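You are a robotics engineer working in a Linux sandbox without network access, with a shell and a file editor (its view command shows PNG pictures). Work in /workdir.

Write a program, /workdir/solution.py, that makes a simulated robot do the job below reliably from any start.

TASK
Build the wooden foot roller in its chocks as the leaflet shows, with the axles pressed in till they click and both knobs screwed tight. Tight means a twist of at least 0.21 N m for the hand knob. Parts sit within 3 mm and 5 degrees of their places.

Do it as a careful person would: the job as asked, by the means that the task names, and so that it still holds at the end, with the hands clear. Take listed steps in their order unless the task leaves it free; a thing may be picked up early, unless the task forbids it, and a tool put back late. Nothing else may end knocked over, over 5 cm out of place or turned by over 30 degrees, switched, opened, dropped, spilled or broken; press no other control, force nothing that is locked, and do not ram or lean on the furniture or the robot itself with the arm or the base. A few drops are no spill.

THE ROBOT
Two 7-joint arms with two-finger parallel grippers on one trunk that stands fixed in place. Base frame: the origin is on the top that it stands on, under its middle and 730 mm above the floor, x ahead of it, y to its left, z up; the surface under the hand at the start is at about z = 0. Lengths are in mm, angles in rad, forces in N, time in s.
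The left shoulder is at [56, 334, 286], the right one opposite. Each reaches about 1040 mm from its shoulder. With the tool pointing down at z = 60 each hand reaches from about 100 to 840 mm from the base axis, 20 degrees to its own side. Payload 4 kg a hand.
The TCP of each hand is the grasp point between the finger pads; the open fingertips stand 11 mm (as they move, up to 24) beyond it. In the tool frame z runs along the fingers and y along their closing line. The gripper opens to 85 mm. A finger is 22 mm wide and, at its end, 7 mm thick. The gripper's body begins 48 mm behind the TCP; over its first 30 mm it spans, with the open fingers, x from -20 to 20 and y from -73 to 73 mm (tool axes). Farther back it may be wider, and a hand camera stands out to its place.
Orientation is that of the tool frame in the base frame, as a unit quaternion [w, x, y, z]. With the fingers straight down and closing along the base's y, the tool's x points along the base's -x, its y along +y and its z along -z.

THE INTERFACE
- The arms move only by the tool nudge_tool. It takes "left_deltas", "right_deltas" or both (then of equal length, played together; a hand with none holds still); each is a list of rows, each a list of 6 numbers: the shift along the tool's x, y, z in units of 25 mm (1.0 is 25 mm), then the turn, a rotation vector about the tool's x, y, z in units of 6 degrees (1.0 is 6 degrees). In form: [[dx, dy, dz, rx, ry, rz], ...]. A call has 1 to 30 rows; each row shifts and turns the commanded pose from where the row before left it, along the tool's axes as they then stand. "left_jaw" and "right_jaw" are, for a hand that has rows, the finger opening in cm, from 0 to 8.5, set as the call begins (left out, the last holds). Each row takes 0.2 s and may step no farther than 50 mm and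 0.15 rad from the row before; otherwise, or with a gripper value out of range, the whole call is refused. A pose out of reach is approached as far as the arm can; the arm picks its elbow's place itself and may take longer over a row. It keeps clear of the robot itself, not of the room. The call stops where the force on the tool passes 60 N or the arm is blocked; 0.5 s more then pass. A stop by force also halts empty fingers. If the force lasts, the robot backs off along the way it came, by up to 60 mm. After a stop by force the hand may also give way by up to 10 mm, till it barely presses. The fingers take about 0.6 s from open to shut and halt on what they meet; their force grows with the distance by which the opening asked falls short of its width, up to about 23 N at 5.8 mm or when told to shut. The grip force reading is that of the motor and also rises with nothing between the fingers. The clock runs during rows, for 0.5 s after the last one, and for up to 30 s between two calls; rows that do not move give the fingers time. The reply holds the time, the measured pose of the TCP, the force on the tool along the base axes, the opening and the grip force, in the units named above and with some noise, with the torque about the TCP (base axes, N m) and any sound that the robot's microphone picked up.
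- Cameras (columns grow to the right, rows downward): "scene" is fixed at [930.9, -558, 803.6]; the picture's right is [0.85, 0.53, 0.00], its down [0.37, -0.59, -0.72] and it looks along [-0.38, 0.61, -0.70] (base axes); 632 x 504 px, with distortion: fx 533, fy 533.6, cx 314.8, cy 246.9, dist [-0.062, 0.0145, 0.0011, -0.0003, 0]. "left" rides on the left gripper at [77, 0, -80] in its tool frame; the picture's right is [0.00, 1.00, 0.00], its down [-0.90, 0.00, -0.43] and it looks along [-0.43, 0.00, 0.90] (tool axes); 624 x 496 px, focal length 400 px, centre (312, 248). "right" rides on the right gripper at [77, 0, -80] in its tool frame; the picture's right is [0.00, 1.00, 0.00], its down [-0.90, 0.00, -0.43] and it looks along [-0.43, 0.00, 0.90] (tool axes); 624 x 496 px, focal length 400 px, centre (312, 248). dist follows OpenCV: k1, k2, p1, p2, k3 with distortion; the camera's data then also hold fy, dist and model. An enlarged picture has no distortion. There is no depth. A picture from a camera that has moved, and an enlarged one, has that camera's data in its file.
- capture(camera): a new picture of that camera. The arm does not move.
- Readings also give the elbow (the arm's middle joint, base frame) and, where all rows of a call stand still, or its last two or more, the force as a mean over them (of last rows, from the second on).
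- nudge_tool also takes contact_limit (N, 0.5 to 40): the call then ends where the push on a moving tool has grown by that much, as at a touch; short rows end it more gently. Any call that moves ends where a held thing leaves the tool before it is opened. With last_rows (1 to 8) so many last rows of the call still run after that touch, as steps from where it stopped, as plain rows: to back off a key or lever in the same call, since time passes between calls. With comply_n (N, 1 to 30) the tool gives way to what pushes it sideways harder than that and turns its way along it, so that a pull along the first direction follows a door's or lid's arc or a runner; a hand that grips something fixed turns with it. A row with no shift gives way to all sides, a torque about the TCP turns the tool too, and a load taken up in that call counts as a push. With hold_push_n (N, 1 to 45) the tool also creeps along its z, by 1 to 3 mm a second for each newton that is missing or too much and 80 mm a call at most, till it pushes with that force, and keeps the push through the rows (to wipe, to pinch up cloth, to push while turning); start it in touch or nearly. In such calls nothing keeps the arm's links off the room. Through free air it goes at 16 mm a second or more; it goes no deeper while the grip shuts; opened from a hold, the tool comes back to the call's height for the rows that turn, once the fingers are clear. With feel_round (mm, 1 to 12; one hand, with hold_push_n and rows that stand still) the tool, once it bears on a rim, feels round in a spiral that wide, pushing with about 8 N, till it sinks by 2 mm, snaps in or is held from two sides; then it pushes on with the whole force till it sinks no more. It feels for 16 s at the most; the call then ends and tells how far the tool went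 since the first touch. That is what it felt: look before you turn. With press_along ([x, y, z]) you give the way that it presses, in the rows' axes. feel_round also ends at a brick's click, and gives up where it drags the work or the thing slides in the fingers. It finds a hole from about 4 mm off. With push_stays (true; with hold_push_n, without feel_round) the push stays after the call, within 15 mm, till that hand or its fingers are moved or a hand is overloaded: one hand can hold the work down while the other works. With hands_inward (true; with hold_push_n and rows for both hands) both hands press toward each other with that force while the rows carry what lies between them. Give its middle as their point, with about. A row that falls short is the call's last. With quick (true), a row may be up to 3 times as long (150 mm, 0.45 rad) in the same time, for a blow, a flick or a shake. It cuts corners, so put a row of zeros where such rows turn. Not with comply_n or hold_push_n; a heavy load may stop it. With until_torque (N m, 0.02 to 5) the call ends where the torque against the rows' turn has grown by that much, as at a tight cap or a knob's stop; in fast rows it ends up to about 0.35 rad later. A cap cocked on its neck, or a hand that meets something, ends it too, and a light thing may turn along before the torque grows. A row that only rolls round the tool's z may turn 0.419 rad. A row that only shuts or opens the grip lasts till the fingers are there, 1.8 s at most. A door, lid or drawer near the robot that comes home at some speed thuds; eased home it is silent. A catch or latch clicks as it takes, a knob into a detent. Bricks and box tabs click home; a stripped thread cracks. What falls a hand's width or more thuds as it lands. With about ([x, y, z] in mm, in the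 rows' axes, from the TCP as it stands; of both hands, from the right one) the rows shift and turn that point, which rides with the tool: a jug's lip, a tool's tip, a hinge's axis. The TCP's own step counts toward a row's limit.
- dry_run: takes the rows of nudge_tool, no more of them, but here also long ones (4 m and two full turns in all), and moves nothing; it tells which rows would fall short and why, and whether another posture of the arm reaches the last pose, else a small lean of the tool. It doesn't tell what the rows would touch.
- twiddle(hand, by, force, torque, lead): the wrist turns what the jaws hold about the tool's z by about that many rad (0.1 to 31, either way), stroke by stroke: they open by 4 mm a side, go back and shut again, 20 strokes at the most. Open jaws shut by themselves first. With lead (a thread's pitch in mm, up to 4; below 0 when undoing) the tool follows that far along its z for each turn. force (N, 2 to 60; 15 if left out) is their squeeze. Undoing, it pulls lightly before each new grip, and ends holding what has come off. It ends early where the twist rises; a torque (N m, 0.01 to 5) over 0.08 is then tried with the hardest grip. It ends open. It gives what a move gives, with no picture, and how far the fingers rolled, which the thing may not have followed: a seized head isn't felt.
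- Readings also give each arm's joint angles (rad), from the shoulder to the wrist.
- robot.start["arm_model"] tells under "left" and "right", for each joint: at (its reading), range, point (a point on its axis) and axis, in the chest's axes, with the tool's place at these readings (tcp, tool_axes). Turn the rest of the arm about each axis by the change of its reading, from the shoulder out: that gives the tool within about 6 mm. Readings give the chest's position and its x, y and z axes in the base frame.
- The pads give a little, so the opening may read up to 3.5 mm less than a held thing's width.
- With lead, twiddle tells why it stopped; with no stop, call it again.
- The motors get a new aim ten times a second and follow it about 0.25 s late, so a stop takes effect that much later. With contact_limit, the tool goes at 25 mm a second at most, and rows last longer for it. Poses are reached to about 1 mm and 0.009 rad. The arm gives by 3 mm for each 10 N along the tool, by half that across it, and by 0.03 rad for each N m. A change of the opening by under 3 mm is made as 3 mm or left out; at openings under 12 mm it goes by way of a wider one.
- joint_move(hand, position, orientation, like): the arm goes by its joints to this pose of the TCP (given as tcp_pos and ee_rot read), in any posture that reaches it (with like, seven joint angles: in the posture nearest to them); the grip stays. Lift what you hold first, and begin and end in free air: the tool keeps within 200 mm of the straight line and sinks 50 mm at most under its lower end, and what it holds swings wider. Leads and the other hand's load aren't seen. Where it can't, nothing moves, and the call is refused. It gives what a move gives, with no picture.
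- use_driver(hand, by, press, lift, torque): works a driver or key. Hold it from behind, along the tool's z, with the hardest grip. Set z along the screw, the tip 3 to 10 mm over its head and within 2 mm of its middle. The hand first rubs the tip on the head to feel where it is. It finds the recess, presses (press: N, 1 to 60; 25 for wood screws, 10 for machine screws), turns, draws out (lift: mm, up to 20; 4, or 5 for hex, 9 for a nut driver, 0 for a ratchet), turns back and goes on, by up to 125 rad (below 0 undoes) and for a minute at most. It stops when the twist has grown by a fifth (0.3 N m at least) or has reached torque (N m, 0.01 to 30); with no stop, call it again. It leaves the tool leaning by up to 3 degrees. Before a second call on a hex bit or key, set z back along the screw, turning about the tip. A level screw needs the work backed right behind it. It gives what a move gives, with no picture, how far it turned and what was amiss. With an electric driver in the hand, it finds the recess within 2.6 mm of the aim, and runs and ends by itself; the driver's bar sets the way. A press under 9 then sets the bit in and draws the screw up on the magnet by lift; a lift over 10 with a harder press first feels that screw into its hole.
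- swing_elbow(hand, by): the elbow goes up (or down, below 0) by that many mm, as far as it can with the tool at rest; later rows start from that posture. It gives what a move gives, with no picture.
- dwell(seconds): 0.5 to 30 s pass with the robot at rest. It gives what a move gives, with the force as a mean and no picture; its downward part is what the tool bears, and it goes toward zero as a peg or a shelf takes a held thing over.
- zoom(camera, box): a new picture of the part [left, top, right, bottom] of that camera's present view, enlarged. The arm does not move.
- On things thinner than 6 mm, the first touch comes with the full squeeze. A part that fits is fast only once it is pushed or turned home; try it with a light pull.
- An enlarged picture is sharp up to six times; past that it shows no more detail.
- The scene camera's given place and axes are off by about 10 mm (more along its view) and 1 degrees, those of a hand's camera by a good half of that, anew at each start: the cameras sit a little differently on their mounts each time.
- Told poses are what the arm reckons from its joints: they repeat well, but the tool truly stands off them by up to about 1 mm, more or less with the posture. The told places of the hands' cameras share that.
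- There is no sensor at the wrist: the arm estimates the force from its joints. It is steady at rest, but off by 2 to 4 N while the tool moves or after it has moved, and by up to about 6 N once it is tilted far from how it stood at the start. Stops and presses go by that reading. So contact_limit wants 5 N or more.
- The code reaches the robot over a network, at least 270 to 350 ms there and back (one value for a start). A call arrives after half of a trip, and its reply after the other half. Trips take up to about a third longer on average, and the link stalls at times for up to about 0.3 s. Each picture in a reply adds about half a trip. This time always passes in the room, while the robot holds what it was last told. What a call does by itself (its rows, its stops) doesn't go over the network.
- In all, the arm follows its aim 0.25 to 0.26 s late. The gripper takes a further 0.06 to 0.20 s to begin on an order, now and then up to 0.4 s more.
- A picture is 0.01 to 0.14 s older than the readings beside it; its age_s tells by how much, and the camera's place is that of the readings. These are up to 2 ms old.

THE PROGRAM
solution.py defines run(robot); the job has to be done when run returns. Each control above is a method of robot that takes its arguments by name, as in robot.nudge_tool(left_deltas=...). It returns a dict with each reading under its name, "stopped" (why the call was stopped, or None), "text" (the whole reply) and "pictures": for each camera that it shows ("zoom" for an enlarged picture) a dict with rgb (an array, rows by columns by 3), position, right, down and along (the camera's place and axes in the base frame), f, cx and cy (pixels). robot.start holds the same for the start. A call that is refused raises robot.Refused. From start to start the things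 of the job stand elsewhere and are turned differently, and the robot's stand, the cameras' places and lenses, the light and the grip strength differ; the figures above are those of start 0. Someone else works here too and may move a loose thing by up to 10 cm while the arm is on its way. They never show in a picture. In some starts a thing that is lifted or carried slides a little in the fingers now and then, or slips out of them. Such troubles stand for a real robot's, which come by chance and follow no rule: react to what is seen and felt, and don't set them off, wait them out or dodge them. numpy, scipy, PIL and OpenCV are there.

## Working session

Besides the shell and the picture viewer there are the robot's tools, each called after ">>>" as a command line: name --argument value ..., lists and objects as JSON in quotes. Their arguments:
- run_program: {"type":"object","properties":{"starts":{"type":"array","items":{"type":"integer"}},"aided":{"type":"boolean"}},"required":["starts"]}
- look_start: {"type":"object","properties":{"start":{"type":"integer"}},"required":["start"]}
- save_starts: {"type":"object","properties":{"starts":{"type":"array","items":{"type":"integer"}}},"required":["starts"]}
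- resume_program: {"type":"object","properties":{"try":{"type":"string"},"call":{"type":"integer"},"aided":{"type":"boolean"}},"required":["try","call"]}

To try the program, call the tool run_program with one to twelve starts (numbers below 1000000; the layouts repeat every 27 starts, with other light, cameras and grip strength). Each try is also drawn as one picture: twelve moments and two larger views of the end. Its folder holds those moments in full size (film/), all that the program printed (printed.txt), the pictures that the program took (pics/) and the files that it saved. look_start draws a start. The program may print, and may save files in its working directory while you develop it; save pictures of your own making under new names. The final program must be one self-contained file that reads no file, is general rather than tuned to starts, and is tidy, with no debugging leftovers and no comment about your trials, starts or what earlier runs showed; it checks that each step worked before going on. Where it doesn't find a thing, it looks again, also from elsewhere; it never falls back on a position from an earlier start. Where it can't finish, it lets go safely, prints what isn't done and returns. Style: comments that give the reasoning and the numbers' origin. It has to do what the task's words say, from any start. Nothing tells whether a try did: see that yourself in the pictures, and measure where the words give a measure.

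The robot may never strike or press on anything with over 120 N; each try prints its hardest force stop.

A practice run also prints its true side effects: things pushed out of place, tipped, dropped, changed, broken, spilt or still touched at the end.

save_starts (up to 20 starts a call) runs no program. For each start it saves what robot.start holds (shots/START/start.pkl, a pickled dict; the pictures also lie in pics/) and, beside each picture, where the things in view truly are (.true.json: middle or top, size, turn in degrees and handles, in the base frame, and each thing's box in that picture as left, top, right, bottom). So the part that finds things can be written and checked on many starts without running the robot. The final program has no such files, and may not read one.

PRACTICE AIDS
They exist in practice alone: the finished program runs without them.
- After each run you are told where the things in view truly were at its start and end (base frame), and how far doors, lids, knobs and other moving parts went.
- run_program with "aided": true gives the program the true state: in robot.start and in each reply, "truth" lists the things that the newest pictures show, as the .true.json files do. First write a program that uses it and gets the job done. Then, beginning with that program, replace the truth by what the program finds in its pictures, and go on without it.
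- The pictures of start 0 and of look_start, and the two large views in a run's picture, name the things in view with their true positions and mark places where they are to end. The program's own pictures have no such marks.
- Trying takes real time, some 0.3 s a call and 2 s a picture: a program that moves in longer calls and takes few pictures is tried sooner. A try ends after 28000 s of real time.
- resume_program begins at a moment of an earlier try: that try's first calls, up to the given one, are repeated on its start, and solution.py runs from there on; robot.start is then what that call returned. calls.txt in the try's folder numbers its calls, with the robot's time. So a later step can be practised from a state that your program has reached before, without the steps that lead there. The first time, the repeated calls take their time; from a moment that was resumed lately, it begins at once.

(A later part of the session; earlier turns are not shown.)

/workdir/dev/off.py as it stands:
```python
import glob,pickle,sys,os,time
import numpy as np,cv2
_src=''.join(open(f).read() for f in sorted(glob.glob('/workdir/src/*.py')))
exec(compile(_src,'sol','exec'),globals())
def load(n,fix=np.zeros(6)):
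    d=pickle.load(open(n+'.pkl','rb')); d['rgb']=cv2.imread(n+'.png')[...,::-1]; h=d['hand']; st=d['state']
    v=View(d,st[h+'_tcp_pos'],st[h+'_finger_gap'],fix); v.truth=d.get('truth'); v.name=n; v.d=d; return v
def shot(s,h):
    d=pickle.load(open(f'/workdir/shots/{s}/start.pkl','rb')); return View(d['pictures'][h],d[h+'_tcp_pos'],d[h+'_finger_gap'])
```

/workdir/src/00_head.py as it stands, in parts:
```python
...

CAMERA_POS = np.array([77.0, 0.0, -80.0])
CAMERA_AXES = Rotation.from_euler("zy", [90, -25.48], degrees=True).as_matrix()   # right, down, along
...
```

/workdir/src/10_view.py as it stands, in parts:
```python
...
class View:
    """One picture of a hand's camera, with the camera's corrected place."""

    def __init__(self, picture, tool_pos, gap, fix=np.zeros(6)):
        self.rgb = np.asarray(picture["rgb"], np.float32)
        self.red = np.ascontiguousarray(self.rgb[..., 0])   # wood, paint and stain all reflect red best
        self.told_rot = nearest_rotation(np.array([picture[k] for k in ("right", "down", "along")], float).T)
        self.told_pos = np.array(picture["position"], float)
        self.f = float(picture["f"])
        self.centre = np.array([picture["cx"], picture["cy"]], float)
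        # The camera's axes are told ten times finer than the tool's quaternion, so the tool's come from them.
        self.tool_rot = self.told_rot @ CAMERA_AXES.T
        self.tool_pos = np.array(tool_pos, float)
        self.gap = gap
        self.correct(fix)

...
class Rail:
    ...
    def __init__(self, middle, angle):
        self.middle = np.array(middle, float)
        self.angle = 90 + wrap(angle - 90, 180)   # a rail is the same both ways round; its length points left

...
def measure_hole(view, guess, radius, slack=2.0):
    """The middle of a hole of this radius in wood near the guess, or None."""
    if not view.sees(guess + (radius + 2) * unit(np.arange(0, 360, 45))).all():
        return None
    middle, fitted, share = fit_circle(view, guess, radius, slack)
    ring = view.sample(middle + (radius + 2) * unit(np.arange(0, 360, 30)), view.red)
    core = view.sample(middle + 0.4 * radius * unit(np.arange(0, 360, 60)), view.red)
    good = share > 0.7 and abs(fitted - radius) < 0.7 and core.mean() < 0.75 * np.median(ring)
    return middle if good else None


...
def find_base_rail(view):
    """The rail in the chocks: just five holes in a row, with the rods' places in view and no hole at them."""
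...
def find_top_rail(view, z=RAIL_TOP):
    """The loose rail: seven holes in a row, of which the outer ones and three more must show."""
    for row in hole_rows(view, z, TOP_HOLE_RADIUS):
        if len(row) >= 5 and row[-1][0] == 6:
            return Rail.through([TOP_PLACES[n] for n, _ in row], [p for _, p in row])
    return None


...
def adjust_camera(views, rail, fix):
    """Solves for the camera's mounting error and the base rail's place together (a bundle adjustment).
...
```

```bash
cd /workdir; python3 - <<'E'
import re
p='src/10_view.py'; s=open(p).read()
s=s.replace("def __init__(self, picture, tool_pos, gap, fix=np.zeros(6)):","def __init__(self, picture, gap, fix=np.zeros(6)):")
s=s.replace("self.tool_pos = np.array(tool_pos, float)","self.tool_pos = self.told_pos - self.tool_rot @ CAMERA_POS")
s=s.replace("good = share > 0.7 and abs(fitted - radius) < 0.7 and core.mean() < 0.75 * np.median(ring)","good = share > 0.85 and abs(fitted - radius) < 0.8 and core.mean() < 0.6 * np.median(ring)")
open(p,'w').write(s)
p='src/00_head.py'; s=open(p).read()
s=s.replace("[77.0, 0.0, -80.0]","[77.0, 0.0, -79.4]")
open(p,'w').write(s)
p='dev/off.py'; s=open(p).read()
s=s.replace("View(d,st[h+'_tcp_pos'],","View(d,").replace("d[h+'_tcp_pos'],","")
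open(p,'w').write(s)
E
cat > tmp/c1.py <<'E'
import sys; sys.path.insert(0,'dev')
from off import *
for d in sorted(glob.glob('runs/008*')):
    for h in 'rl':
        vs=[load(f'{d}/{h}{i}') for i in range(7)]
        t=time.time(); rails=[find_base_rail(v) for v in vs]
        rail=next(r for r in rails if r)
        s=f"{d[-2:]}{h} {''.join('x' if r else '.' for r in rails)} {''.join('x' if find_top_rail(v) else '.' for v in vs)}"
        for sel in([2,3,4,5,6],[2,4,6]):
            fix,r,n,e=adjust_camera([vs[i] for i in sel],rail,np.zeros(6))
            s+=f" | {fix[:3].round(1)} {np.degrees(fix[3:]).round(2)} {r.middle[:2].round(1)} {r.angle:.2f} {n} {e:.2f}"
            if sel[1]==3: np.save(f'{d}/fix_{h}.npy',np.r_[fix,r.middle,r.angle])
        print(s)
print(''.join(f"{s}:{''.join('x' if find_base_rail(shot(s,h)) else '.' for h in ('left','right'))} " for s in range(40)))
E
python3 tmp/c1.py
```

```text
27r ..xxx.. ..xxx.. | [ 7.4 -0.3  5. ] [ 0.02 -0.56 -0.21] [533.1  24.6] 90.03 5 0.07 | [ 7.2 -0.8  4.9] [-0.07 -0.5  -0.3 ] [533.1  24.7] 90.15 3 0.04
27l ..xxx.. ..xxx.. | [-0.6  3.9 -2.5] [0.05 0.4  0.16] [534.2  25. ] 90.02 5 0.13 | [-0.3  2.  -2.7] [-0.32  0.31  0.27] [534.2  24.9] 89.90 3 0.05
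30r ..xxx.. ...x..x | [1.4 3.9 2. ] [ 0.18  0.06 -0.35] [532.7 -75. ] 90.08 5 0.08 | [1.5 3.7 2. ] [ 0.15  0.03 -0.31] [532.7 -75. ] 90.04 3 0.05
30l ..xx... ...x... | [  0.    5.  -11.4] [0.05 0.21 0.42] [424.2 -63.1] 81.56 5 0.69 | [-0.1  7.  -9.8] [0.5  0.3  0.25] [424.5 -63.1] 81.73 3 0.64
32r ..xxx.. ...xx.. | [ 0.  -1.5  3.7] [ 0.83  0.21 -0.33] [488.5 -70.6] 89.97 3 0.07 | [ 0.  -1.5  3.6] [ 0.9   0.18 -0.29] [488.2 -70.7] 89.93 2 0.08
32l ..xxx.. ..xxx.. | [ 4.1  5.1 -5.6] [-0.45 -0.46 -0.09] [484.3 -75.4] 89.94 4 0.09 | [-0.   2.8 -6.7] [-0.38 -0.5  -0.08] [481.3 -79.7] 89.92 2 0.09
33r ..xxx.. ...xx.. | [-0.7  0.6  0.6] [ 0.06 -0.01 -0.15] [533.1 -74.7] 89.97 5 0.11 | [-0.7  0.5  0.6] [ 0.06 -0.01 -0.16] [533.  -74.8] 90.00 3 0.07
33l ..xxx.. ..xxx.x | [-4.5 -6.2 -3.3] [-0.52  0.5  -0.42] [532.7 -73.7] 90.07 5 0.11 | [-4.  -5.5 -2.9] [-0.36  0.4  -0.4 ] [532.6 -73.7] 90.02 3 0.04
34r ..xxx.. ...xx.. | [ 2.9  2.3 -1.9] [-0.63  0.02 -0.25] [533.3 -75.2] 90.03 5 0.11 | [ 2.6  2.8 -1.7] [-0.52  0.06 -0.22] [533.3 -75.2] 90.04 3 0.05
34l ..xxx.. ...xx.x | [ 1.5 -2.8 -3.2] [-0.46  0.33 -0.22] [418.9 -12.3] 85.91 5 0.58 | [ 1.6 -2.4 -2.7] [-0.38  0.33 -0.26] [419.  -12.3] 85.95 3 0.58
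47r ..xxx.. ...xx.. | [ 3.1 -4.5 -8.3] [-0.49  0.5  -0.36] [533.4  24.1] 90.04 5 0.07 | [ 3.9 -2.1 -8.1] [-0.05  0.29 -0.14] [533.4  23.9] 89.78 3 0.06
47l ..xxx.. ..xxx.x | [ 4.   8.3 -4.6] [ 0.37 -0.43  0.32] [534.2  24.5] 90.12 5 0.06 | [ 4.5  7.  -4.7] [ 0.12 -0.56  0.46] [534.2  24.4] 89.95 3 0.05
0:xx 1:.. 2:.x 3:.. 4:x. 5:.. 6:.. 7:.. 8:x. 9:.x 10:.. 11:xx 12:.x 13:xx 14:xx 15:.x 16:.. 17:.x 18:.x 19:xx 20:.. 21:.. 22:.. 23:.. 24:.. 25:x. 26:.. 27:.x 28:.. 29:.. 30:.x 31:.. 32:.. 33:.. 34:x. 35:.x 36:.x 37:.. 38:x. 39:.x 
```

```bash
cd /workdir; ls; ls src dev tmp runs; cat src/00_head.py; cat src/10_view.py
```

```text
dev
pics
runs
shots
solution.py
src
start0
tmp
tools_m.py
dev:
base.py
base2.py
e1.py
e2.py
e3.py
e4.py
e5.py
geo.py
off.py

runs:
003_start4
004_start4
005_start4
006_start4
007_start2
008_start27
008_start30
008_start32
008_start33
008_start34
008_start47

src:
00_head.py
10_view.py

tmp:
a.png
b.png
c.png
c1.py
c2.py
corr4r.npy
g1.py
g2.py
g3.py
t.py
"""Builds the wooden foot roller as its leaflet shows.

Lengths are in mm and angles in degrees, in the robot's base frame, unless a name or a comment says otherwise.
"""
import itertools

import cv2
import numpy as np
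from scipy import ndimage
from scipy.optimize import least_squares
from scipy.spatial.transform import Rotation

# ---------------------------------------------------------------------------
# The kit. Its sizes are measured from pictures; where things stand is found anew each time.
# ---------------------------------------------------------------------------

MAT_TOP = 12.0
MAT_SIZE = (856.0, 316.0)          # the chocks are screwed to the middle of the mat's board
CHOCKS_SIZE = (312.0, 74.0)
RAIL_SIZE = (284.0, 46.0)
RAIL_THICKNESS = 16.0
RAIL_TOP = MAT_TOP + RAIL_THICKNESS
PITCH = 40.0
AXLE_PLACES = (-80.0, -40.0, 0.0, 40.0, 80.0)
ROD_PLACE = 122.0
TOP_PLACES = (-ROD_PLACE,) + AXLE_PLACES + (ROD_PLACE,)
BASE_HOLE_RADIUS = 4.0
TOP_HOLE_RADIUS = 4.55
BORE_RADIUS = 4.3
ROD_TOP = 152.0
AXLE_TOP = 136.0                   # the same in the stand and, pressed home, in the rail
STAND_SIZE = (222.0, 38.0)
STAND_TOP = 36.0
STAND_PLACES = (-90.0, -45.0, 0.0, 45.0, 90.0)

# ---------------------------------------------------------------------------
# The hand, in its tool frame
# ---------------------------------------------------------------------------

CAMERA_POS = np.array([77.0, 0.0, -79.4])
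CAMERA_AXES = Rotation.from_euler("zy", [90, -25.48], degrees=True).as_matrix()   # right, down, along
PALM = 48.0                        # how far behind the TCP the body begins


def fingertip(gap):
    """How far the fingertips stand beyond the TCP: they swing on 57 mm links, from 11 mm when wide open."""
    return float(np.sqrt(57.15 ** 2 - (gap / 2 - 5.1) ** 2) - 32.2)


def finger_hulls(gap):
    """The corners of the fingers and their links, as four convex pieces."""
    g, tip = gap / 2, fingertip(gap)
    knuckle = 60 + 0.155 * gap
    finger = [(11, g, tip), (11, g + 7, tip), (11, g + 15, tip - 36), (11, g, tip - 38)]
    links = [(13, g, tip - 38), (13, g + 15, tip - 36), (14, g + 32, tip - 42), (16, knuckle, -78), (20, 8, -78),
             (20, g - 2, tip - 46)]
    return [np.array([(sx * x, sy * y, z) for x, y, z in piece for sx in (-1, 1)], float)
            for piece in (finger, links) for sy in (-1, 1)]


# ---------------------------------------------------------------------------
# Pictures
# ---------------------------------------------------------------------------

def unit(degrees):
    """The level unit vector(s) at this bearing."""
    a = np.radians(degrees)
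    return np.stack([np.cos(a), np.sin(a), np.zeros_like(a)], -1)


def bearing(v):
    return float(np.degrees(np.arctan2(v[1], v[0])))


def level(v):
    """The level length of a vector."""
    return float(np.hypot(v[0], v[1]))


def at_height(p, z):
    return np.array([p[0], p[1], z], float)


def wrap(degrees, period=360.0):
    return (degrees + period / 2) % period - period / 2


def nearest_rotation(m):
    u, _, vt = np.linalg.svd(m)
    return u @ vt


class View:
    """One picture of a hand's camera, with the camera's corrected place."""

    def __init__(self, picture, gap, fix=np.zeros(6)):
        self.rgb = np.asarray(picture["rgb"], np.float32)
        self.red = np.ascontiguousarray(self.rgb[..., 0])   # wood, paint and stain all reflect red best
        self.told_rot = nearest_rotation(np.array([picture[k] for k in ("right", "down", "along")], float).T)
        self.told_pos = np.array(picture["position"], float)
        self.f = float(picture["f"])
        self.centre = np.array([picture["cx"], picture["cy"]], float)
        # The camera's axes are told ten times finer than the tool's quaternion, so the tool's come from them.
        self.tool_rot = self.told_rot @ CAMERA_AXES.T
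        self.tool_pos = self.told_pos - self.tool_rot @ CAMERA_POS
        self.gap = gap
        self.correct(fix)

    def correct(self, fix):
        """Applies the mount's error: a shift (mm) and a rotation vector (rad) in the camera's axes."""
        self.pos = self.told_pos + self.told_rot @ fix[:3]
        self.rot = self.told_rot @ Rotation.from_rotvec(fix[3:]).as_matrix()
        self._open = None

    def pixel(self, points):
        q = (np.asarray(points, float) - self.pos) @ self.rot
        return q[..., :2] / np.maximum(q[..., 2:], 1.0) * self.f + self.centre

    def ray(self, pixels):
        q = (np.asarray(pixels, float) - self.centre) / self.f
        return np.concatenate([q, np.ones_like(q[..., :1])], -1) @ self.rot.T

    def drop(self, point, z):
        """Where the line of sight through a point meets the height z."""
        d = np.asarray(point, float) - self.pos
        return self.pos + d * (z - self.pos[2]) / d[..., 2:]

    def sample(self, points, image):
        uv = self.pixel(points).astype(np.float32)
        grid = uv.reshape(-1, uv.shape[-2], 2) if uv.ndim > 1 else uv.reshape(1, 1, 2)
        out = cv2.remap(image, grid, None, cv2.INTER_LINEAR, borderMode=cv2.BORDER_CONSTANT)
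        return out.reshape(uv.shape[:-1] + image.shape[2:])

    def sees(self, points):
        """Whether points fall in the picture and clear of the hand's own fingers."""
        if self._open is None:
            mask = np.ones(self.red.shape, np.uint8)
            for corners in finger_hulls(self.gap):
                uv = self.pixel(self.tool_pos + corners @ self.tool_rot.T)
                cv2.fillConvexPoly(mask, cv2.convexHull(np.clip(uv, -1e4, 1e4).astype(np.int32)), 0)
            self._open = cv2.erode(mask, np.ones((7, 7), np.uint8)).astype(np.float32)
        return self.sample(points, self._open) > 0.99

    def mm_per_pixel(self, point):
        return float(np.linalg.norm(point - self.pos)) / self.f

    def plan(self, z, step=1.0, reach=480.0):
        """The points of a level grid at the height z that covers what the picture shows near the camera."""
        h, w = self.red.shape
        rays = self.ray([[0, 0], [w, 0], [w, h], [0, h]])
        rays[:, 2] = np.minimum(rays[:, 2], -0.05)
        xy = (rays * (z - self.pos[2]) / rays[:, 2:])[:, :2].clip(-reach, reach) + self.pos[:2]
        x, y = np.meshgrid(*(np.arange(a, b + step, step) for a, b in zip(xy.min(0), xy.max(0))), indexing="ij")
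        return np.dstack([x, y, np.full_like(x, z)])


def peaks(score, least, apart):
    """The indices of a map's local maxima over a threshold, best first."""
    top = (score >= least) & (score >= ndimage.maximum_filter(score, apart))
    return sorted(zip(*np.nonzero(top)), key=lambda ij: -score[ij])


def dark_spots(view, z, least=0.25):
    """Places at the height z where something the size of a bore is darker than all round it."""
    grid = view.plan(z)
    shade = np.log(view.sample(grid, view.red) + 8.0)
    inside = cv2.GaussianBlur(shade, (0, 0), 1.6)
    outside = cv2.GaussianBlur(shade, (0, 0), 1.2)
    ring = np.stack([np.roll(outside, np.rint(7 * u[:2]).astype(int), (0, 1)) for u in unit(np.arange(0, 360, 30))])
    # The second darkest of twelve places on the ring counts, so that a rod may cross it.
    score = (np.partition(ring, 1, axis=0)[1] - inside) * view.sees(grid)
    return [grid[ij] for ij in peaks(score, least, 7)]


def fit_circle(view, centre, radius, slack=2.0, sign=1, gamma=1.0):
    """Fits a level circle to the edge round a dark spot (a bright one with sign -1).

    Gives its middle, its radius and the share of the rim that lies on it within half a pixel or 0.3 mm.
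    """
    spokes = unit(np.arange(0, 360, 7.5))
    middle = np.array(centre, float)
    pixel = view.mm_per_pixel(middle)
    tolerance = max(0.3, 0.5 * pixel)
    fitted = radius
    for reach in (slack, 0.6 * slack, 0.4 * slack):
        steps = np.arange(max(radius - reach - 1, 0.2), radius + reach + 1, 0.05)
        profile = view.sample(middle + spokes[:, None] * steps[:, None], view.red) ** gamma
        slope = sign * ndimage.gaussian_filter1d(profile, 12 * pixel + 2, axis=1, order=1, mode="nearest")
        slope[:, np.abs(steps - radius) > reach + 0.3] = -np.inf
        edge = steps[slope.argmax(1)]
        terms = np.c_[spokes[:, :2], np.ones(len(spokes))]
        weight = np.ones(len(spokes))
        for _ in range(8):
            fit = np.linalg.lstsq(terms * weight[:, None], edge * weight, rcond=None)[0]
            miss = edge - terms @ fit
            weight = 1 / (1 + (miss / tolerance) ** 2)
        middle[:2] += fit[:2]
        fitted = fit[2]
    return middle, float(fitted), float(np.mean(np.abs(miss) < tolerance))


def triangulate(sightings):
    """The point nearest to the lines of sight of (view, point on the line) pairs."""
    normal, right = np.zeros((3, 3)), np.zeros(3)
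    for view, point in sightings:
        d = (point - view.pos) / np.linalg.norm(point - view.pos)
        across = np.eye(3) - np.outer(d, d)
        normal += across
        right += across @ view.pos
    return np.linalg.solve(normal, right)


# ---------------------------------------------------------------------------
# The rails, by their holes
# ---------------------------------------------------------------------------

class Rail:
    """A rail's place: the middle of its top face and the bearing of its length."""

    def __init__(self, middle, angle):
        self.middle = np.array(middle, float)
        self.angle = 90 + wrap(angle - 90, 180)   # a rail is the same both ways round; its length points left

    def point(self, along, ahead=0.0, z=None):
        p = self.middle + along * unit(self.angle) + ahead * unit(self.angle - 90)
        return p if z is None else at_height(p, z)

    def local(self, points):
        """Gives (along, ahead) of points."""
        d = np.asarray(points) - self.middle
        return d @ unit(self.angle), d @ unit(self.angle - 90)

    def covers(self, points, length, width):
        along, ahead = self.local(points)
        return (np.abs(along) < length / 2) & (np.abs(ahead) < width / 2)

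    @staticmethod
    def through(places, points):
        """The rail whose holes at these places along it lie nearest to the points."""
        slope, middle = np.polyfit(places, np.array(points), 1)
        way = unit(bearing(slope))
        return Rail(np.mean(points, 0) - np.mean(places) * way, bearing(slope))


def measure_hole(view, guess, radius, slack=2.0):
    """The middle of a hole of this radius in wood near the guess, or None."""
    if not view.sees(guess + (radius + 2) * unit(np.arange(0, 360, 45))).all():
        return None
    middle, fitted, share = fit_circle(view, guess, radius, slack)
    ring = view.sample(middle + (radius + 2) * unit(np.arange(0, 360, 30)), view.red)
    core = view.sample(middle + 0.4 * radius * unit(np.arange(0, 360, 60)), view.red)
    good = share > 0.85 and abs(fitted - radius) < 0.8 and core.mean() < 0.6 * np.median(ring)
    return middle if good else None


def hole_rows(view, z, radius):
    """Rows of holes 40 mm apart at the height z, each as a list of (whole pitches from its first, middle)."""
    holes = [measure_hole(view, spot, radius) for spot in dark_spots(view, z)]
    holes = np.array([h for h in holes if h is not None]).reshape(-1, 3)
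    rows = {}
    for a, b in itertools.combinations(holes, 2):
        if abs(level(b - a) - PITCH) > 1.6:
            continue
        way = (b - a) / level(b - a)
        along, aside = (holes - a) @ way, np.cross(holes - a, way)[:, 2]
        count = np.rint(along / level(b - a))
        # The allowance grows with the distance, and takes in the outer holes' 2 mm wider pitch.
        on = (np.abs(aside) < 1 + 0.02 * np.abs(along)) & (np.abs(along - count * level(b - a)) < 2.5 + 0.02 * np.abs(along))
        members = np.nonzero(on & (np.abs(count) < 7))[0]
        members = members[np.argsort(count[members])]
        rows[frozenset(members)] = [(int(count[i] - count[members[0]]), holes[i]) for i in members]
    return sorted(rows.values(), key=len, reverse=True)


def find_base_rail(view):
    """The rail in the chocks: just five holes in a row, with the rods' places in view and no hole at them."""
    for row in hole_rows(view, RAIL_TOP, BASE_HOLE_RADIUS):
        if [n for n, _ in row] == [0, 1, 2, 3, 4]:
            rail = Rail.through(AXLE_PLACES, [p for _, p in row])
            if view.sees(np.array([rail.point(s * (ROD_PLACE + 10)) for s in (-1, 1)])).all():
                return rail
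    return None


def find_top_rail(view, z=RAIL_TOP):
    """The loose rail: seven holes in a row, of which the outer ones and three more must show."""
    for row in hole_rows(view, z, TOP_HOLE_RADIUS):
        if len(row) >= 5 and row[-1][0] == 6:
            return Rail.through([TOP_PLACES[n] for n, _ in row], [p for _, p in row])
    return None


def base_holes(view, rail):
    """The base rail's holes that show within 12 mm of where they are expected, by their places along it."""
    spots = np.array(dark_spots(view, RAIL_TOP)).reshape(-1, 3)
    found = {}
    for place in AXLE_PLACES:
        for spot in spots[np.linalg.norm(spots - rail.point(place), axis=1) < 12]:
            middle = measure_hole(view, spot, BASE_HOLE_RADIUS)
            if middle is not None:
                found[place] = middle
    return found


def adjust_camera(views, rail, fix):
    """Solves for the camera's mounting error and the base rail's place together (a bundle adjustment).

    Gives the error, the rail, how many views showed three holes or more, and the misfit in pixels.
    """
    sightings = []
    for view in views:
        view.correct(fix)
        holes = base_holes(view, rail)
        if len(holes) >= 3:
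            sightings.append((view, list(holes), view.pixel(np.array(list(holes.values())))))
    if not sightings:
        return fix, rail, 0, np.inf

    def misfit(x):
        guess = Rail([x[6], x[7], RAIL_TOP], x[8])
        parts = [x[:3] / 25, x[3:6] / 0.045]   # a weak pull to the told mount: five times its stated error per pixel
        for view, places, pixels in sightings:
            view.correct(x[:6])
            parts.append((view.pixel(np.array([guess.point(s) for s in places])) - pixels).ravel())
        return np.concatenate(parts)

    x = least_squares(misfit, np.r_[fix, rail.middle[:2], rail.angle], loss="soft_l1", f_scale=0.4, x_scale="jac").x
    error = float(np.sqrt(np.mean(misfit(x)[6:] ** 2)))
    return x[:6], Rail([x[6], x[7], RAIL_TOP], x[8]), len(sightings), error
```

```bash
cd /workdir; cat dev/base2.py; cat dev/e5.py; cat dev/off.py; cat tmp/c1.py; cat tmp/t.py
```

```text
import numpy as np, cv2, pickle
from scipy.spatial.transform import Rotation as Rot
from PIL import Image
LOG=open('log.txt','w')
def log(*a): print(*a,file=LOG,flush=True)
def quat_R(q): return Rot.from_quat([q[1],q[2],q[3],q[0]]).as_matrix()
def down(yaw, tilt=0.0):
    return Rot.from_euler('z',yaw,degrees=True).as_matrix()@np.diag([-1.,1,-1])@Rot.from_euler('y',tilt,degrees=True).as_matrix()
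class A:
    def __init__(s,robot,h):
        s.r=robot; s.h=h; s.L=dict(robot.start); s.p,s.R=s.pose(); s.tilt=0; s.yaw=np.degrees(np.arctan2(-s.R[0,1],s.R[1,1]))
    def pose(s): return np.array(s.L[s.h+'_tcp_pos'],float), quat_R(s.L[s.h+'_ee_rot'])
    def call(s,name,tag='',**k):
        r=getattr(s.r,name)(**k); s.L.update(r); L=s.L; h=s.h
        extra=[l[:200] for l in L['text'].split('\n') if not l.startswith(('left_','right_','chest','time')) and 'allow' not in l]
        log(f"{L['time']:.1f} {h[0]} {tag} -> {L[h+'_tcp_pos']} F{L[h+'_ft_force']} M{L[h+'_moment']} gap {L[h+'_finger_gap']} g{L[h+'_grasp_force']} J{np.round(L[h+'_joint angles'],1).tolist()} {extra}")
        return r
    def go(s,p=None,yaw=None,tilt=None,jaw=None,step=45,hold=0,free=True,**k):
        p=s.p if p is None else np.array(p,float); yaw=s.yaw if yaw is None else yaw; tilt=s.tilt if tilt is None else tilt
        n=int(max(1,np.ceil(np.linalg.norm(p-s.p)/step),np.ceil(np.hypot(yaw-s.yaw,tilt-s.tilt)/8)))
        rows=[];Rc=s.R
        for i in range(1,n+1):
            Rn=down(s.yaw+(yaw-s.yaw)*i/n,s.tilt+(tilt-s.tilt)*i/n)
            rows.append([float(v) for v in np.r_[Rc.T@(p-s.p)/n/25,np.degrees(Rot.from_matrix(Rc.T@Rn).as_rotvec())/6]]); Rc=Rn
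        rows+=[[0]*6]*hold
        for i in range(0,len(rows),30):
            kk=dict(k); kk[s.h+'_deltas']=rows[i:i+30]
            if jaw is not None: kk[s.h+'_jaw']=jaw/10
            r=s.call('nudge_tool',f'go {p.round(1)} {yaw:.0f} {tilt:.0f}',**kk)
        s.p,s.R,s.yaw,s.tilt=p.copy(),Rc,yaw,tilt
        if free or r['stopped']: s.sync(bool(r['stopped']))
        return r
    def sync(s,hard=False):
        p,R=s.pose(); d=p-s.p; w=Rot.from_matrix(R@s.R.T).as_rotvec()
        s.p=s.p+d*(1 if hard or np.linalg.norm(d)>1.8 else .3)
        s.R=Rot.from_rotvec(w*(1 if np.linalg.norm(w)>.01 else .3)).as_matrix()@s.R
    def snap(s,name,box=None,cam=None):
        cam=cam or s.h
        r=s.r.capture(camera=cam) if box is None else s.r.zoom(camera=cam,box=[int(b) for b in box])
        p=r['pictures'][cam if box is None else 'zoom']
        Image.fromarray(p['rgb']).save(name+'.png')
        d={k:v for k,v in p.items() if k!='rgb'}
        d['state']={k:v for k,v in s.L.items() if k not in('pictures','text')}; d['truth']=r.get('truth'); d['hand']=s.h
        pickle.dump(d,open(name+'.pkl','wb'))
        return r
def run(robot):
    L,R=A(robot,'left'),A(robot,'right'); T=robot.start['truth']
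    sp=[t['centre'] for t in T if t['name']=='spacer']
    rx,ry=sp[0][0]-100,(sp[0][1]+sp[-1][1])/2
    L.go([rx-110,ry+420,340])
    for a,sg in((R,-1),(L,1)):
        n=a.h[0]
        for i,(dx,dy,z,yaw) in enumerate([(-140,330,330,0),(-10,330,300,0),(-10,110,300,0),(-130,110,330,0),(-30,0,220,0),(0,0,220,65),(0,40,200,110)]):
            a.go([rx+dx,ry+sg*dy,z],sg*yaw,hold=1); a.snap(f'{n}{i}')
        if a is R: a.go([rx-110,ry-420,340],0)
    a=L
    def rel(r,name):
        p,Rm=a.pose()
        c=[t for t in r['truth'] if t['name']==name]
        t=min(c,key=lambda t:np.linalg.norm(np.array(t['centre'])-p))
        log('   REL',name,(Rm.T@(np.array(t['centre'])-p)).round(1),t['tilt'],t['yaw']); return t
    things=[t for t in T if 'roller' in t['name'] and t['centre'][1]>ry+160][:3]+[t for t in T if t['name']=='spacer' and t['centre'][1]>ry]
    for i,t in enumerate(things):
        c=np.array(t['centre']); top=t['foot_top_z'][1]
        oth=[np.array(o['centre'][:2])-c[:2] for o in T if o is not t]
        def clear(y):
            u=np.array([-np.sin(np.radians(y)),np.cos(np.radians(y))])
            return min(np.linalg.norm(o-s*30*u) for o in oth for s in(-1,1))
        yaw=max(range(0,121,15),key=clear)
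        a.go([a.p[0],a.p[1],280]); a.go([c[0],c[1],280],yaw,jaw=48)
        a.go([c[0],c[1],top+70],hold=1); t2=rel(a.snap(f'p{i}_0'),t['name'])
        if np.linalg.norm(np.array(t2['centre'])-c)>3: log('MOVED',c,t2); continue
        a.go([c[0],c[1],top+3],step=25); rel(a.snap(f'p{i}_1'),t['name'])
        a.go(jaw=0,hold=4,free=False)
        a.go([c[0],c[1],top+60],step=20); rel(a.snap(f'p{i}_2'),t['name'])
        a.go([c[0],c[1],270]); a.go([rx,ry+40,270],65); rel(a.snap(f'p{i}_3'),t['name'])
        a.go([c[0],c[1],270],yaw); a.go([c[0],c[1],top+25]); rel(a.snap(f'p{i}_4'),t['name'])
        a.go([c[0],c[1],top+3],step=5,contact_limit=6); a.go(jaw=48,hold=2,free=False); a.go([c[0],c[1],top+70])
import glob,pickle,sys,os,time
import numpy as np,cv2
_src=''.join(open(f).read() for f in sorted(glob.glob('/workdir/src/*.py')))
exec(compile(_src,'sol','exec'),globals())
def load(n,fix=np.zeros(6)):
    d=pickle.load(open(n+'.pkl','rb')); d['rgb']=cv2.imread(n+'.png')[...,::-1]; h=d['hand']; st=d['state']
    v=View(d,st[h+'_finger_gap'],fix); v.truth=d.get('truth'); v.name=n; v.d=d; return v
def shot(s,h):
    d=pickle.load(open(f'/workdir/shots/{s}/start.pkl','rb')); return View(d['pictures'][h],d[h+'_finger_gap'])
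import sys; sys.path.insert(0,'dev')
from off import *
for d in sorted(glob.glob('runs/008*')):
    for h in 'rl':
        vs=[load(f'{d}/{h}{i}') for i in range(7)]
        t=time.time(); rails=[find_base_rail(v) for v in vs]
        rail=next(r for r in rails if r)
        s=f"{d[-2:]}{h} {''.join('x' if r else '.' for r in rails)} {''.join('x' if find_top_rail(v) else '.' for v in vs)}"
        for sel in([2,3,4,5,6],[2,4,6]):
            fix,r,n,e=adjust_camera([vs[i] for i in sel],rail,np.zeros(6))
            s+=f" | {fix[:3].round(1)} {np.degrees(fix[3:]).round(2)} {r.middle[:2].round(1)} {r.angle:.2f} {n} {e:.2f}"
            if sel[1]==3: np.save(f'{d}/fix_{h}.npy',np.r_[fix,r.middle,r.angle])
        print(s)
print(''.join(f"{s}:{''.join('x' if find_base_rail(shot(s,h)) else '.' for h in ('left','right'))} " for s in range(40)))
import json,glob
for s in range(0,40):
    th={}
    for c in ['scene','left','right']:
        for t in json.load(open(f'shots/{s}/pics/000_{c}.true.json'))['things']:
            th[(t['name'],tuple(t['centre']))]=t
    L=[]
    for (n,c),t in sorted(th.items()):
        if n=='axle': continue
        L.append(f"{n[:3]}({c[0]:.0f},{c[1]:.0f}"+(f",z{c[2]:.0f},T{t['tilt']},y{t['yaw']:.0f}" if (t['tilt'] or (c[2] not in(35,59,20))) else (f",y{t['yaw']:.0f}" if n[:3] in('sid',) else ''))+")")
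    if s<29: print(s,' '.join(L))
```

```bash
cd /workdir; python3 tmp/t.py | cut -c1-420
```

```text
0 rib(526,414) rib(601,-298) rib(628,245) rib(728,7,z15,T90,y90) sid(423,25,y90) spa(633,-95) spa(633,145) stu(381,-176) stu(518,242) stu(597,-18) stu(610,372) wai(340,-270,z15,T90,y90) wai(577,250)
1 rib(500,-276) rib(554,231) rib(605,-395) rib(628,145) sid(423,-75,y90) spa(633,-195) spa(633,45) stu(469,215) stu(611,267) stu(628,-135) stu(635,-239) wai(511,-345) wai(577,140)
2 rib(449,406) rib(620,-305) rib(631,44) rib(633,234) sid(423,25,y90) spa(633,-95) spa(633,145) stu(539,357) stu(545,-177) stu(579,248) stu(677,-290) wai(558,-239) wai(608,372)
3 rib(508,290) rib(615,129) rib(627,-236) rib(679,-8) sid(418,-102,y81) spa(633,-195) spa(633,45) stu(333,-430,z15,T90,y-91) stu(504,211) stu(620,266) stu(638,-422) wai(570,186) wai(692,-186)
4 rib(464,449) rib(480,-227) rib(535,458) rib(687,-108) sid(423,75,y90) spa(633,-45) spa(633,195) stu(474,265) stu(636,449) stu(659,28) stu(679,129) wai(553,333) wai(570,-131)
5 rib(293,-394,z15,T90,y83) rib(414,216) rib(482,264) rib(574,-257) sid(373,-75,y90) spa(583,-195) spa(583,45) stu(481,136) stu(581,180) stu(624,-36) stu(641,-338) wai(434,-357) wai(580,277)
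6 rib(335,-276,z15,T90,y-96) rib(381,-264) rib(501,290) rib(615,313) sid(445,-45,y-92) spa(633,-195) spa(633,45) stu(511,-436) stu(588,-393) stu(605,124) stu(611,178) wai(515,154) wai(570,-281)
7 rib(332,-352,z15,T90,y-96) rib(564,-357) rib(575,198) rib(628,145) sid(415,-52,y86) spa(633,-195) spa(633,45) stu(448,-231) stu(457,242) stu(460,128) stu(597,-128) wai(390,-287) wai(553,307)
8 rib(499,186) rib(548,-423) rib(556,176) rib(610,-464) sid(423,-125,y90) spa(633,-245) spa(633,-5) stu(553,237) stu(622,252) stu(645,-145) stu(684,-268) wai(385,-430) wai(620,157)
9 rib(438,279) rib(472,-278) rib(495,403) rib(681,-262) sid(447,59,y-89) spa(633,-95) spa(633,145) stu(393,-262) stu(577,237) stu(620,411) stu(667,-187) wai(504,243) wai(682,-28)
10 rib(394,-390) rib(489,-416) rib(501,238) rib(605,311) sid(451,-85,y93) spa(633,-195) spa(633,45) stu(574,214) stu(604,-120) stu(608,-441) stu(635,163) wai(403,-269) wai(504,166)
11 rib(594,-185) rib(627,293) rib(633,376) rib(666,-280) sid(423,25,y90) spa(633,-95) spa(633,145) stu(329,-240,z15,T90,y-93) stu(465,399) stu(489,-170) stu(545,375) wai(492,-276) wai(613,233)
12 rib(553,285) rib(591,205) rib(644,-341) rib(680,-169) sid(423,-75,y90) spa(633,-195) spa(633,45) stu(382,-407) stu(485,311) stu(609,-427) stu(611,263) wai(447,188) wai(495,-392)
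13 rib(546,264) rib(592,-119) rib(609,240) rib(631,-311) sid(423,25,y90) spa(633,-95) spa(633,145) stu(498,413) stu(505,-186) stu(553,315) stu(555,-300) wai(604,309) wai(682,-95)
14 rib(381,-323) rib(500,256) rib(607,33) rib(628,245) sid(408,50,y85) spa(633,-95) spa(633,145) stu(487,-155) stu(504,323) stu(530,408) stu(665,64) wai(553,245) wai(681,-111)
15 rib(503,-298) rib(545,351) rib(581,219) rib(655,-143) sid(423,25,y90) spa(633,-95) spa(633,145) stu(402,-207) stu(571,286) stu(605,346) stu(619,-53) wai(453,256) wai(662,-243)
16 rib(375,-319) rib(586,183) rib(626,254) rib(655,-13) sid(423,-75,y90) spa(633,-195) spa(633,45) stu(488,246) stu(498,135) stu(570,-250) stu(617,-63) wai(498,187) wai(687,-163)
17 rib(378,-325) rib(589,141) rib(624,-20) rib(631,268) sid(423,-75,y90) spa(633,-195) spa(633,45) stu(499,209) stu(628,215) stu(635,-320) stu(688,-258) wai(505,-372) wai(551,266)
18 rib(498,411) rib(621,15) rib(635,218) rib(689,14) sid(423,25,y90) spa(633,-95) spa(633,145) stu(508,-274) stu(556,263) stu(628,315) stu(637,92) wai(491,351) wai(579,-158)
19 rib(446,234) rib(608,-22) rib(618,240) rib(678,-318) sid(423,-25,y90) spa(633,-145) spa(633,95) stu(553,265) stu(605,317) stu(627,-387) stu(680,-216) wai(334,-380,z15,T90,y84) wai(545,182)
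20 rib(487,-282) rib(600,245) rib(606,395) rib(673,-325) sid(440,94,y-88) spa(633,-95) spa(633,145) stu(400,-246) stu(505,313) stu(595,334) stu(683,-186) wai(510,240) wai(719,-35,z15,T90,y-89)
21 rib(345,-252) rib(421,282) rib(559,270) rib(594,-246) sid(373,-75,y90) spa(583,-195) spa(583,45) stu(401,228) stu(427,-434) stu(522,-361) stu(564,148) wai(488,120) wai(518,-266)
22 rib(602,-98) rib(607,138) rib(617,308) rib(658,-104) sid(423,-75,y90) spa(633,-195) spa(633,45) stu(336,-338,z23,T0,y73) stu(390,-334) stu(484,185) stu(609,243) wai(478,119) wai(499,-325)
23 rib(503,189) rib(526,303) rib(568,-440) rib(604,-116) sid(423,-75,y90) spa(633,-195) spa(633,45) stu(491,-434) stu(627,177) stu(632,269) stu(634,-429) wai(514,-309) wai(569,175)
24 rib(394,-402) rib(502,305) rib(553,285) rib(677,-169) sid(423,-75,y90) spa(633,-195) spa(633,45) stu(354,-327,z23,T0,y28) stu(620,312) stu(716,-415,z15,T90,y91) wai(600,245) wai(678,-290)
25 rib(555,164) rib(578,246) rib(608,-235) rib(684,-105) sid(440,-19,y76) spa(633,-195) spa(633,45) stu(490,-286) stu(501,236) stu(615,174) stu(677,-425) wai(619,305) wai(688,-353)
26 rib(384,-283) rib(517,191) rib(625,213) rib(675,-431) sid(423,-75,y90) spa(633,-195) spa(633,45) stu(457,116) stu(475,-419) stu(606,280) stu(616,-14) wai(573,177) wai(593,-220)
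27 rib(526,414) rib(601,-298) rib(628,245) rib(728,7,z15,T90,y90) sid(423,25,y90) spa(633,-95) spa(633,145) stu(381,-176) stu(518,242) stu(597,-18) stu(610,372) wai(340,-270,z15,T90,y90) wai(577,250)
28 rib(500,-276) rib(554,231) rib(605,-395) rib(628,145) sid(423,-75,y90) spa(633,-195) spa(633,45) stu(469,215) stu(611,267) stu(628,-135) stu(635,-239) wai(511,-345) wai(577,140)
```

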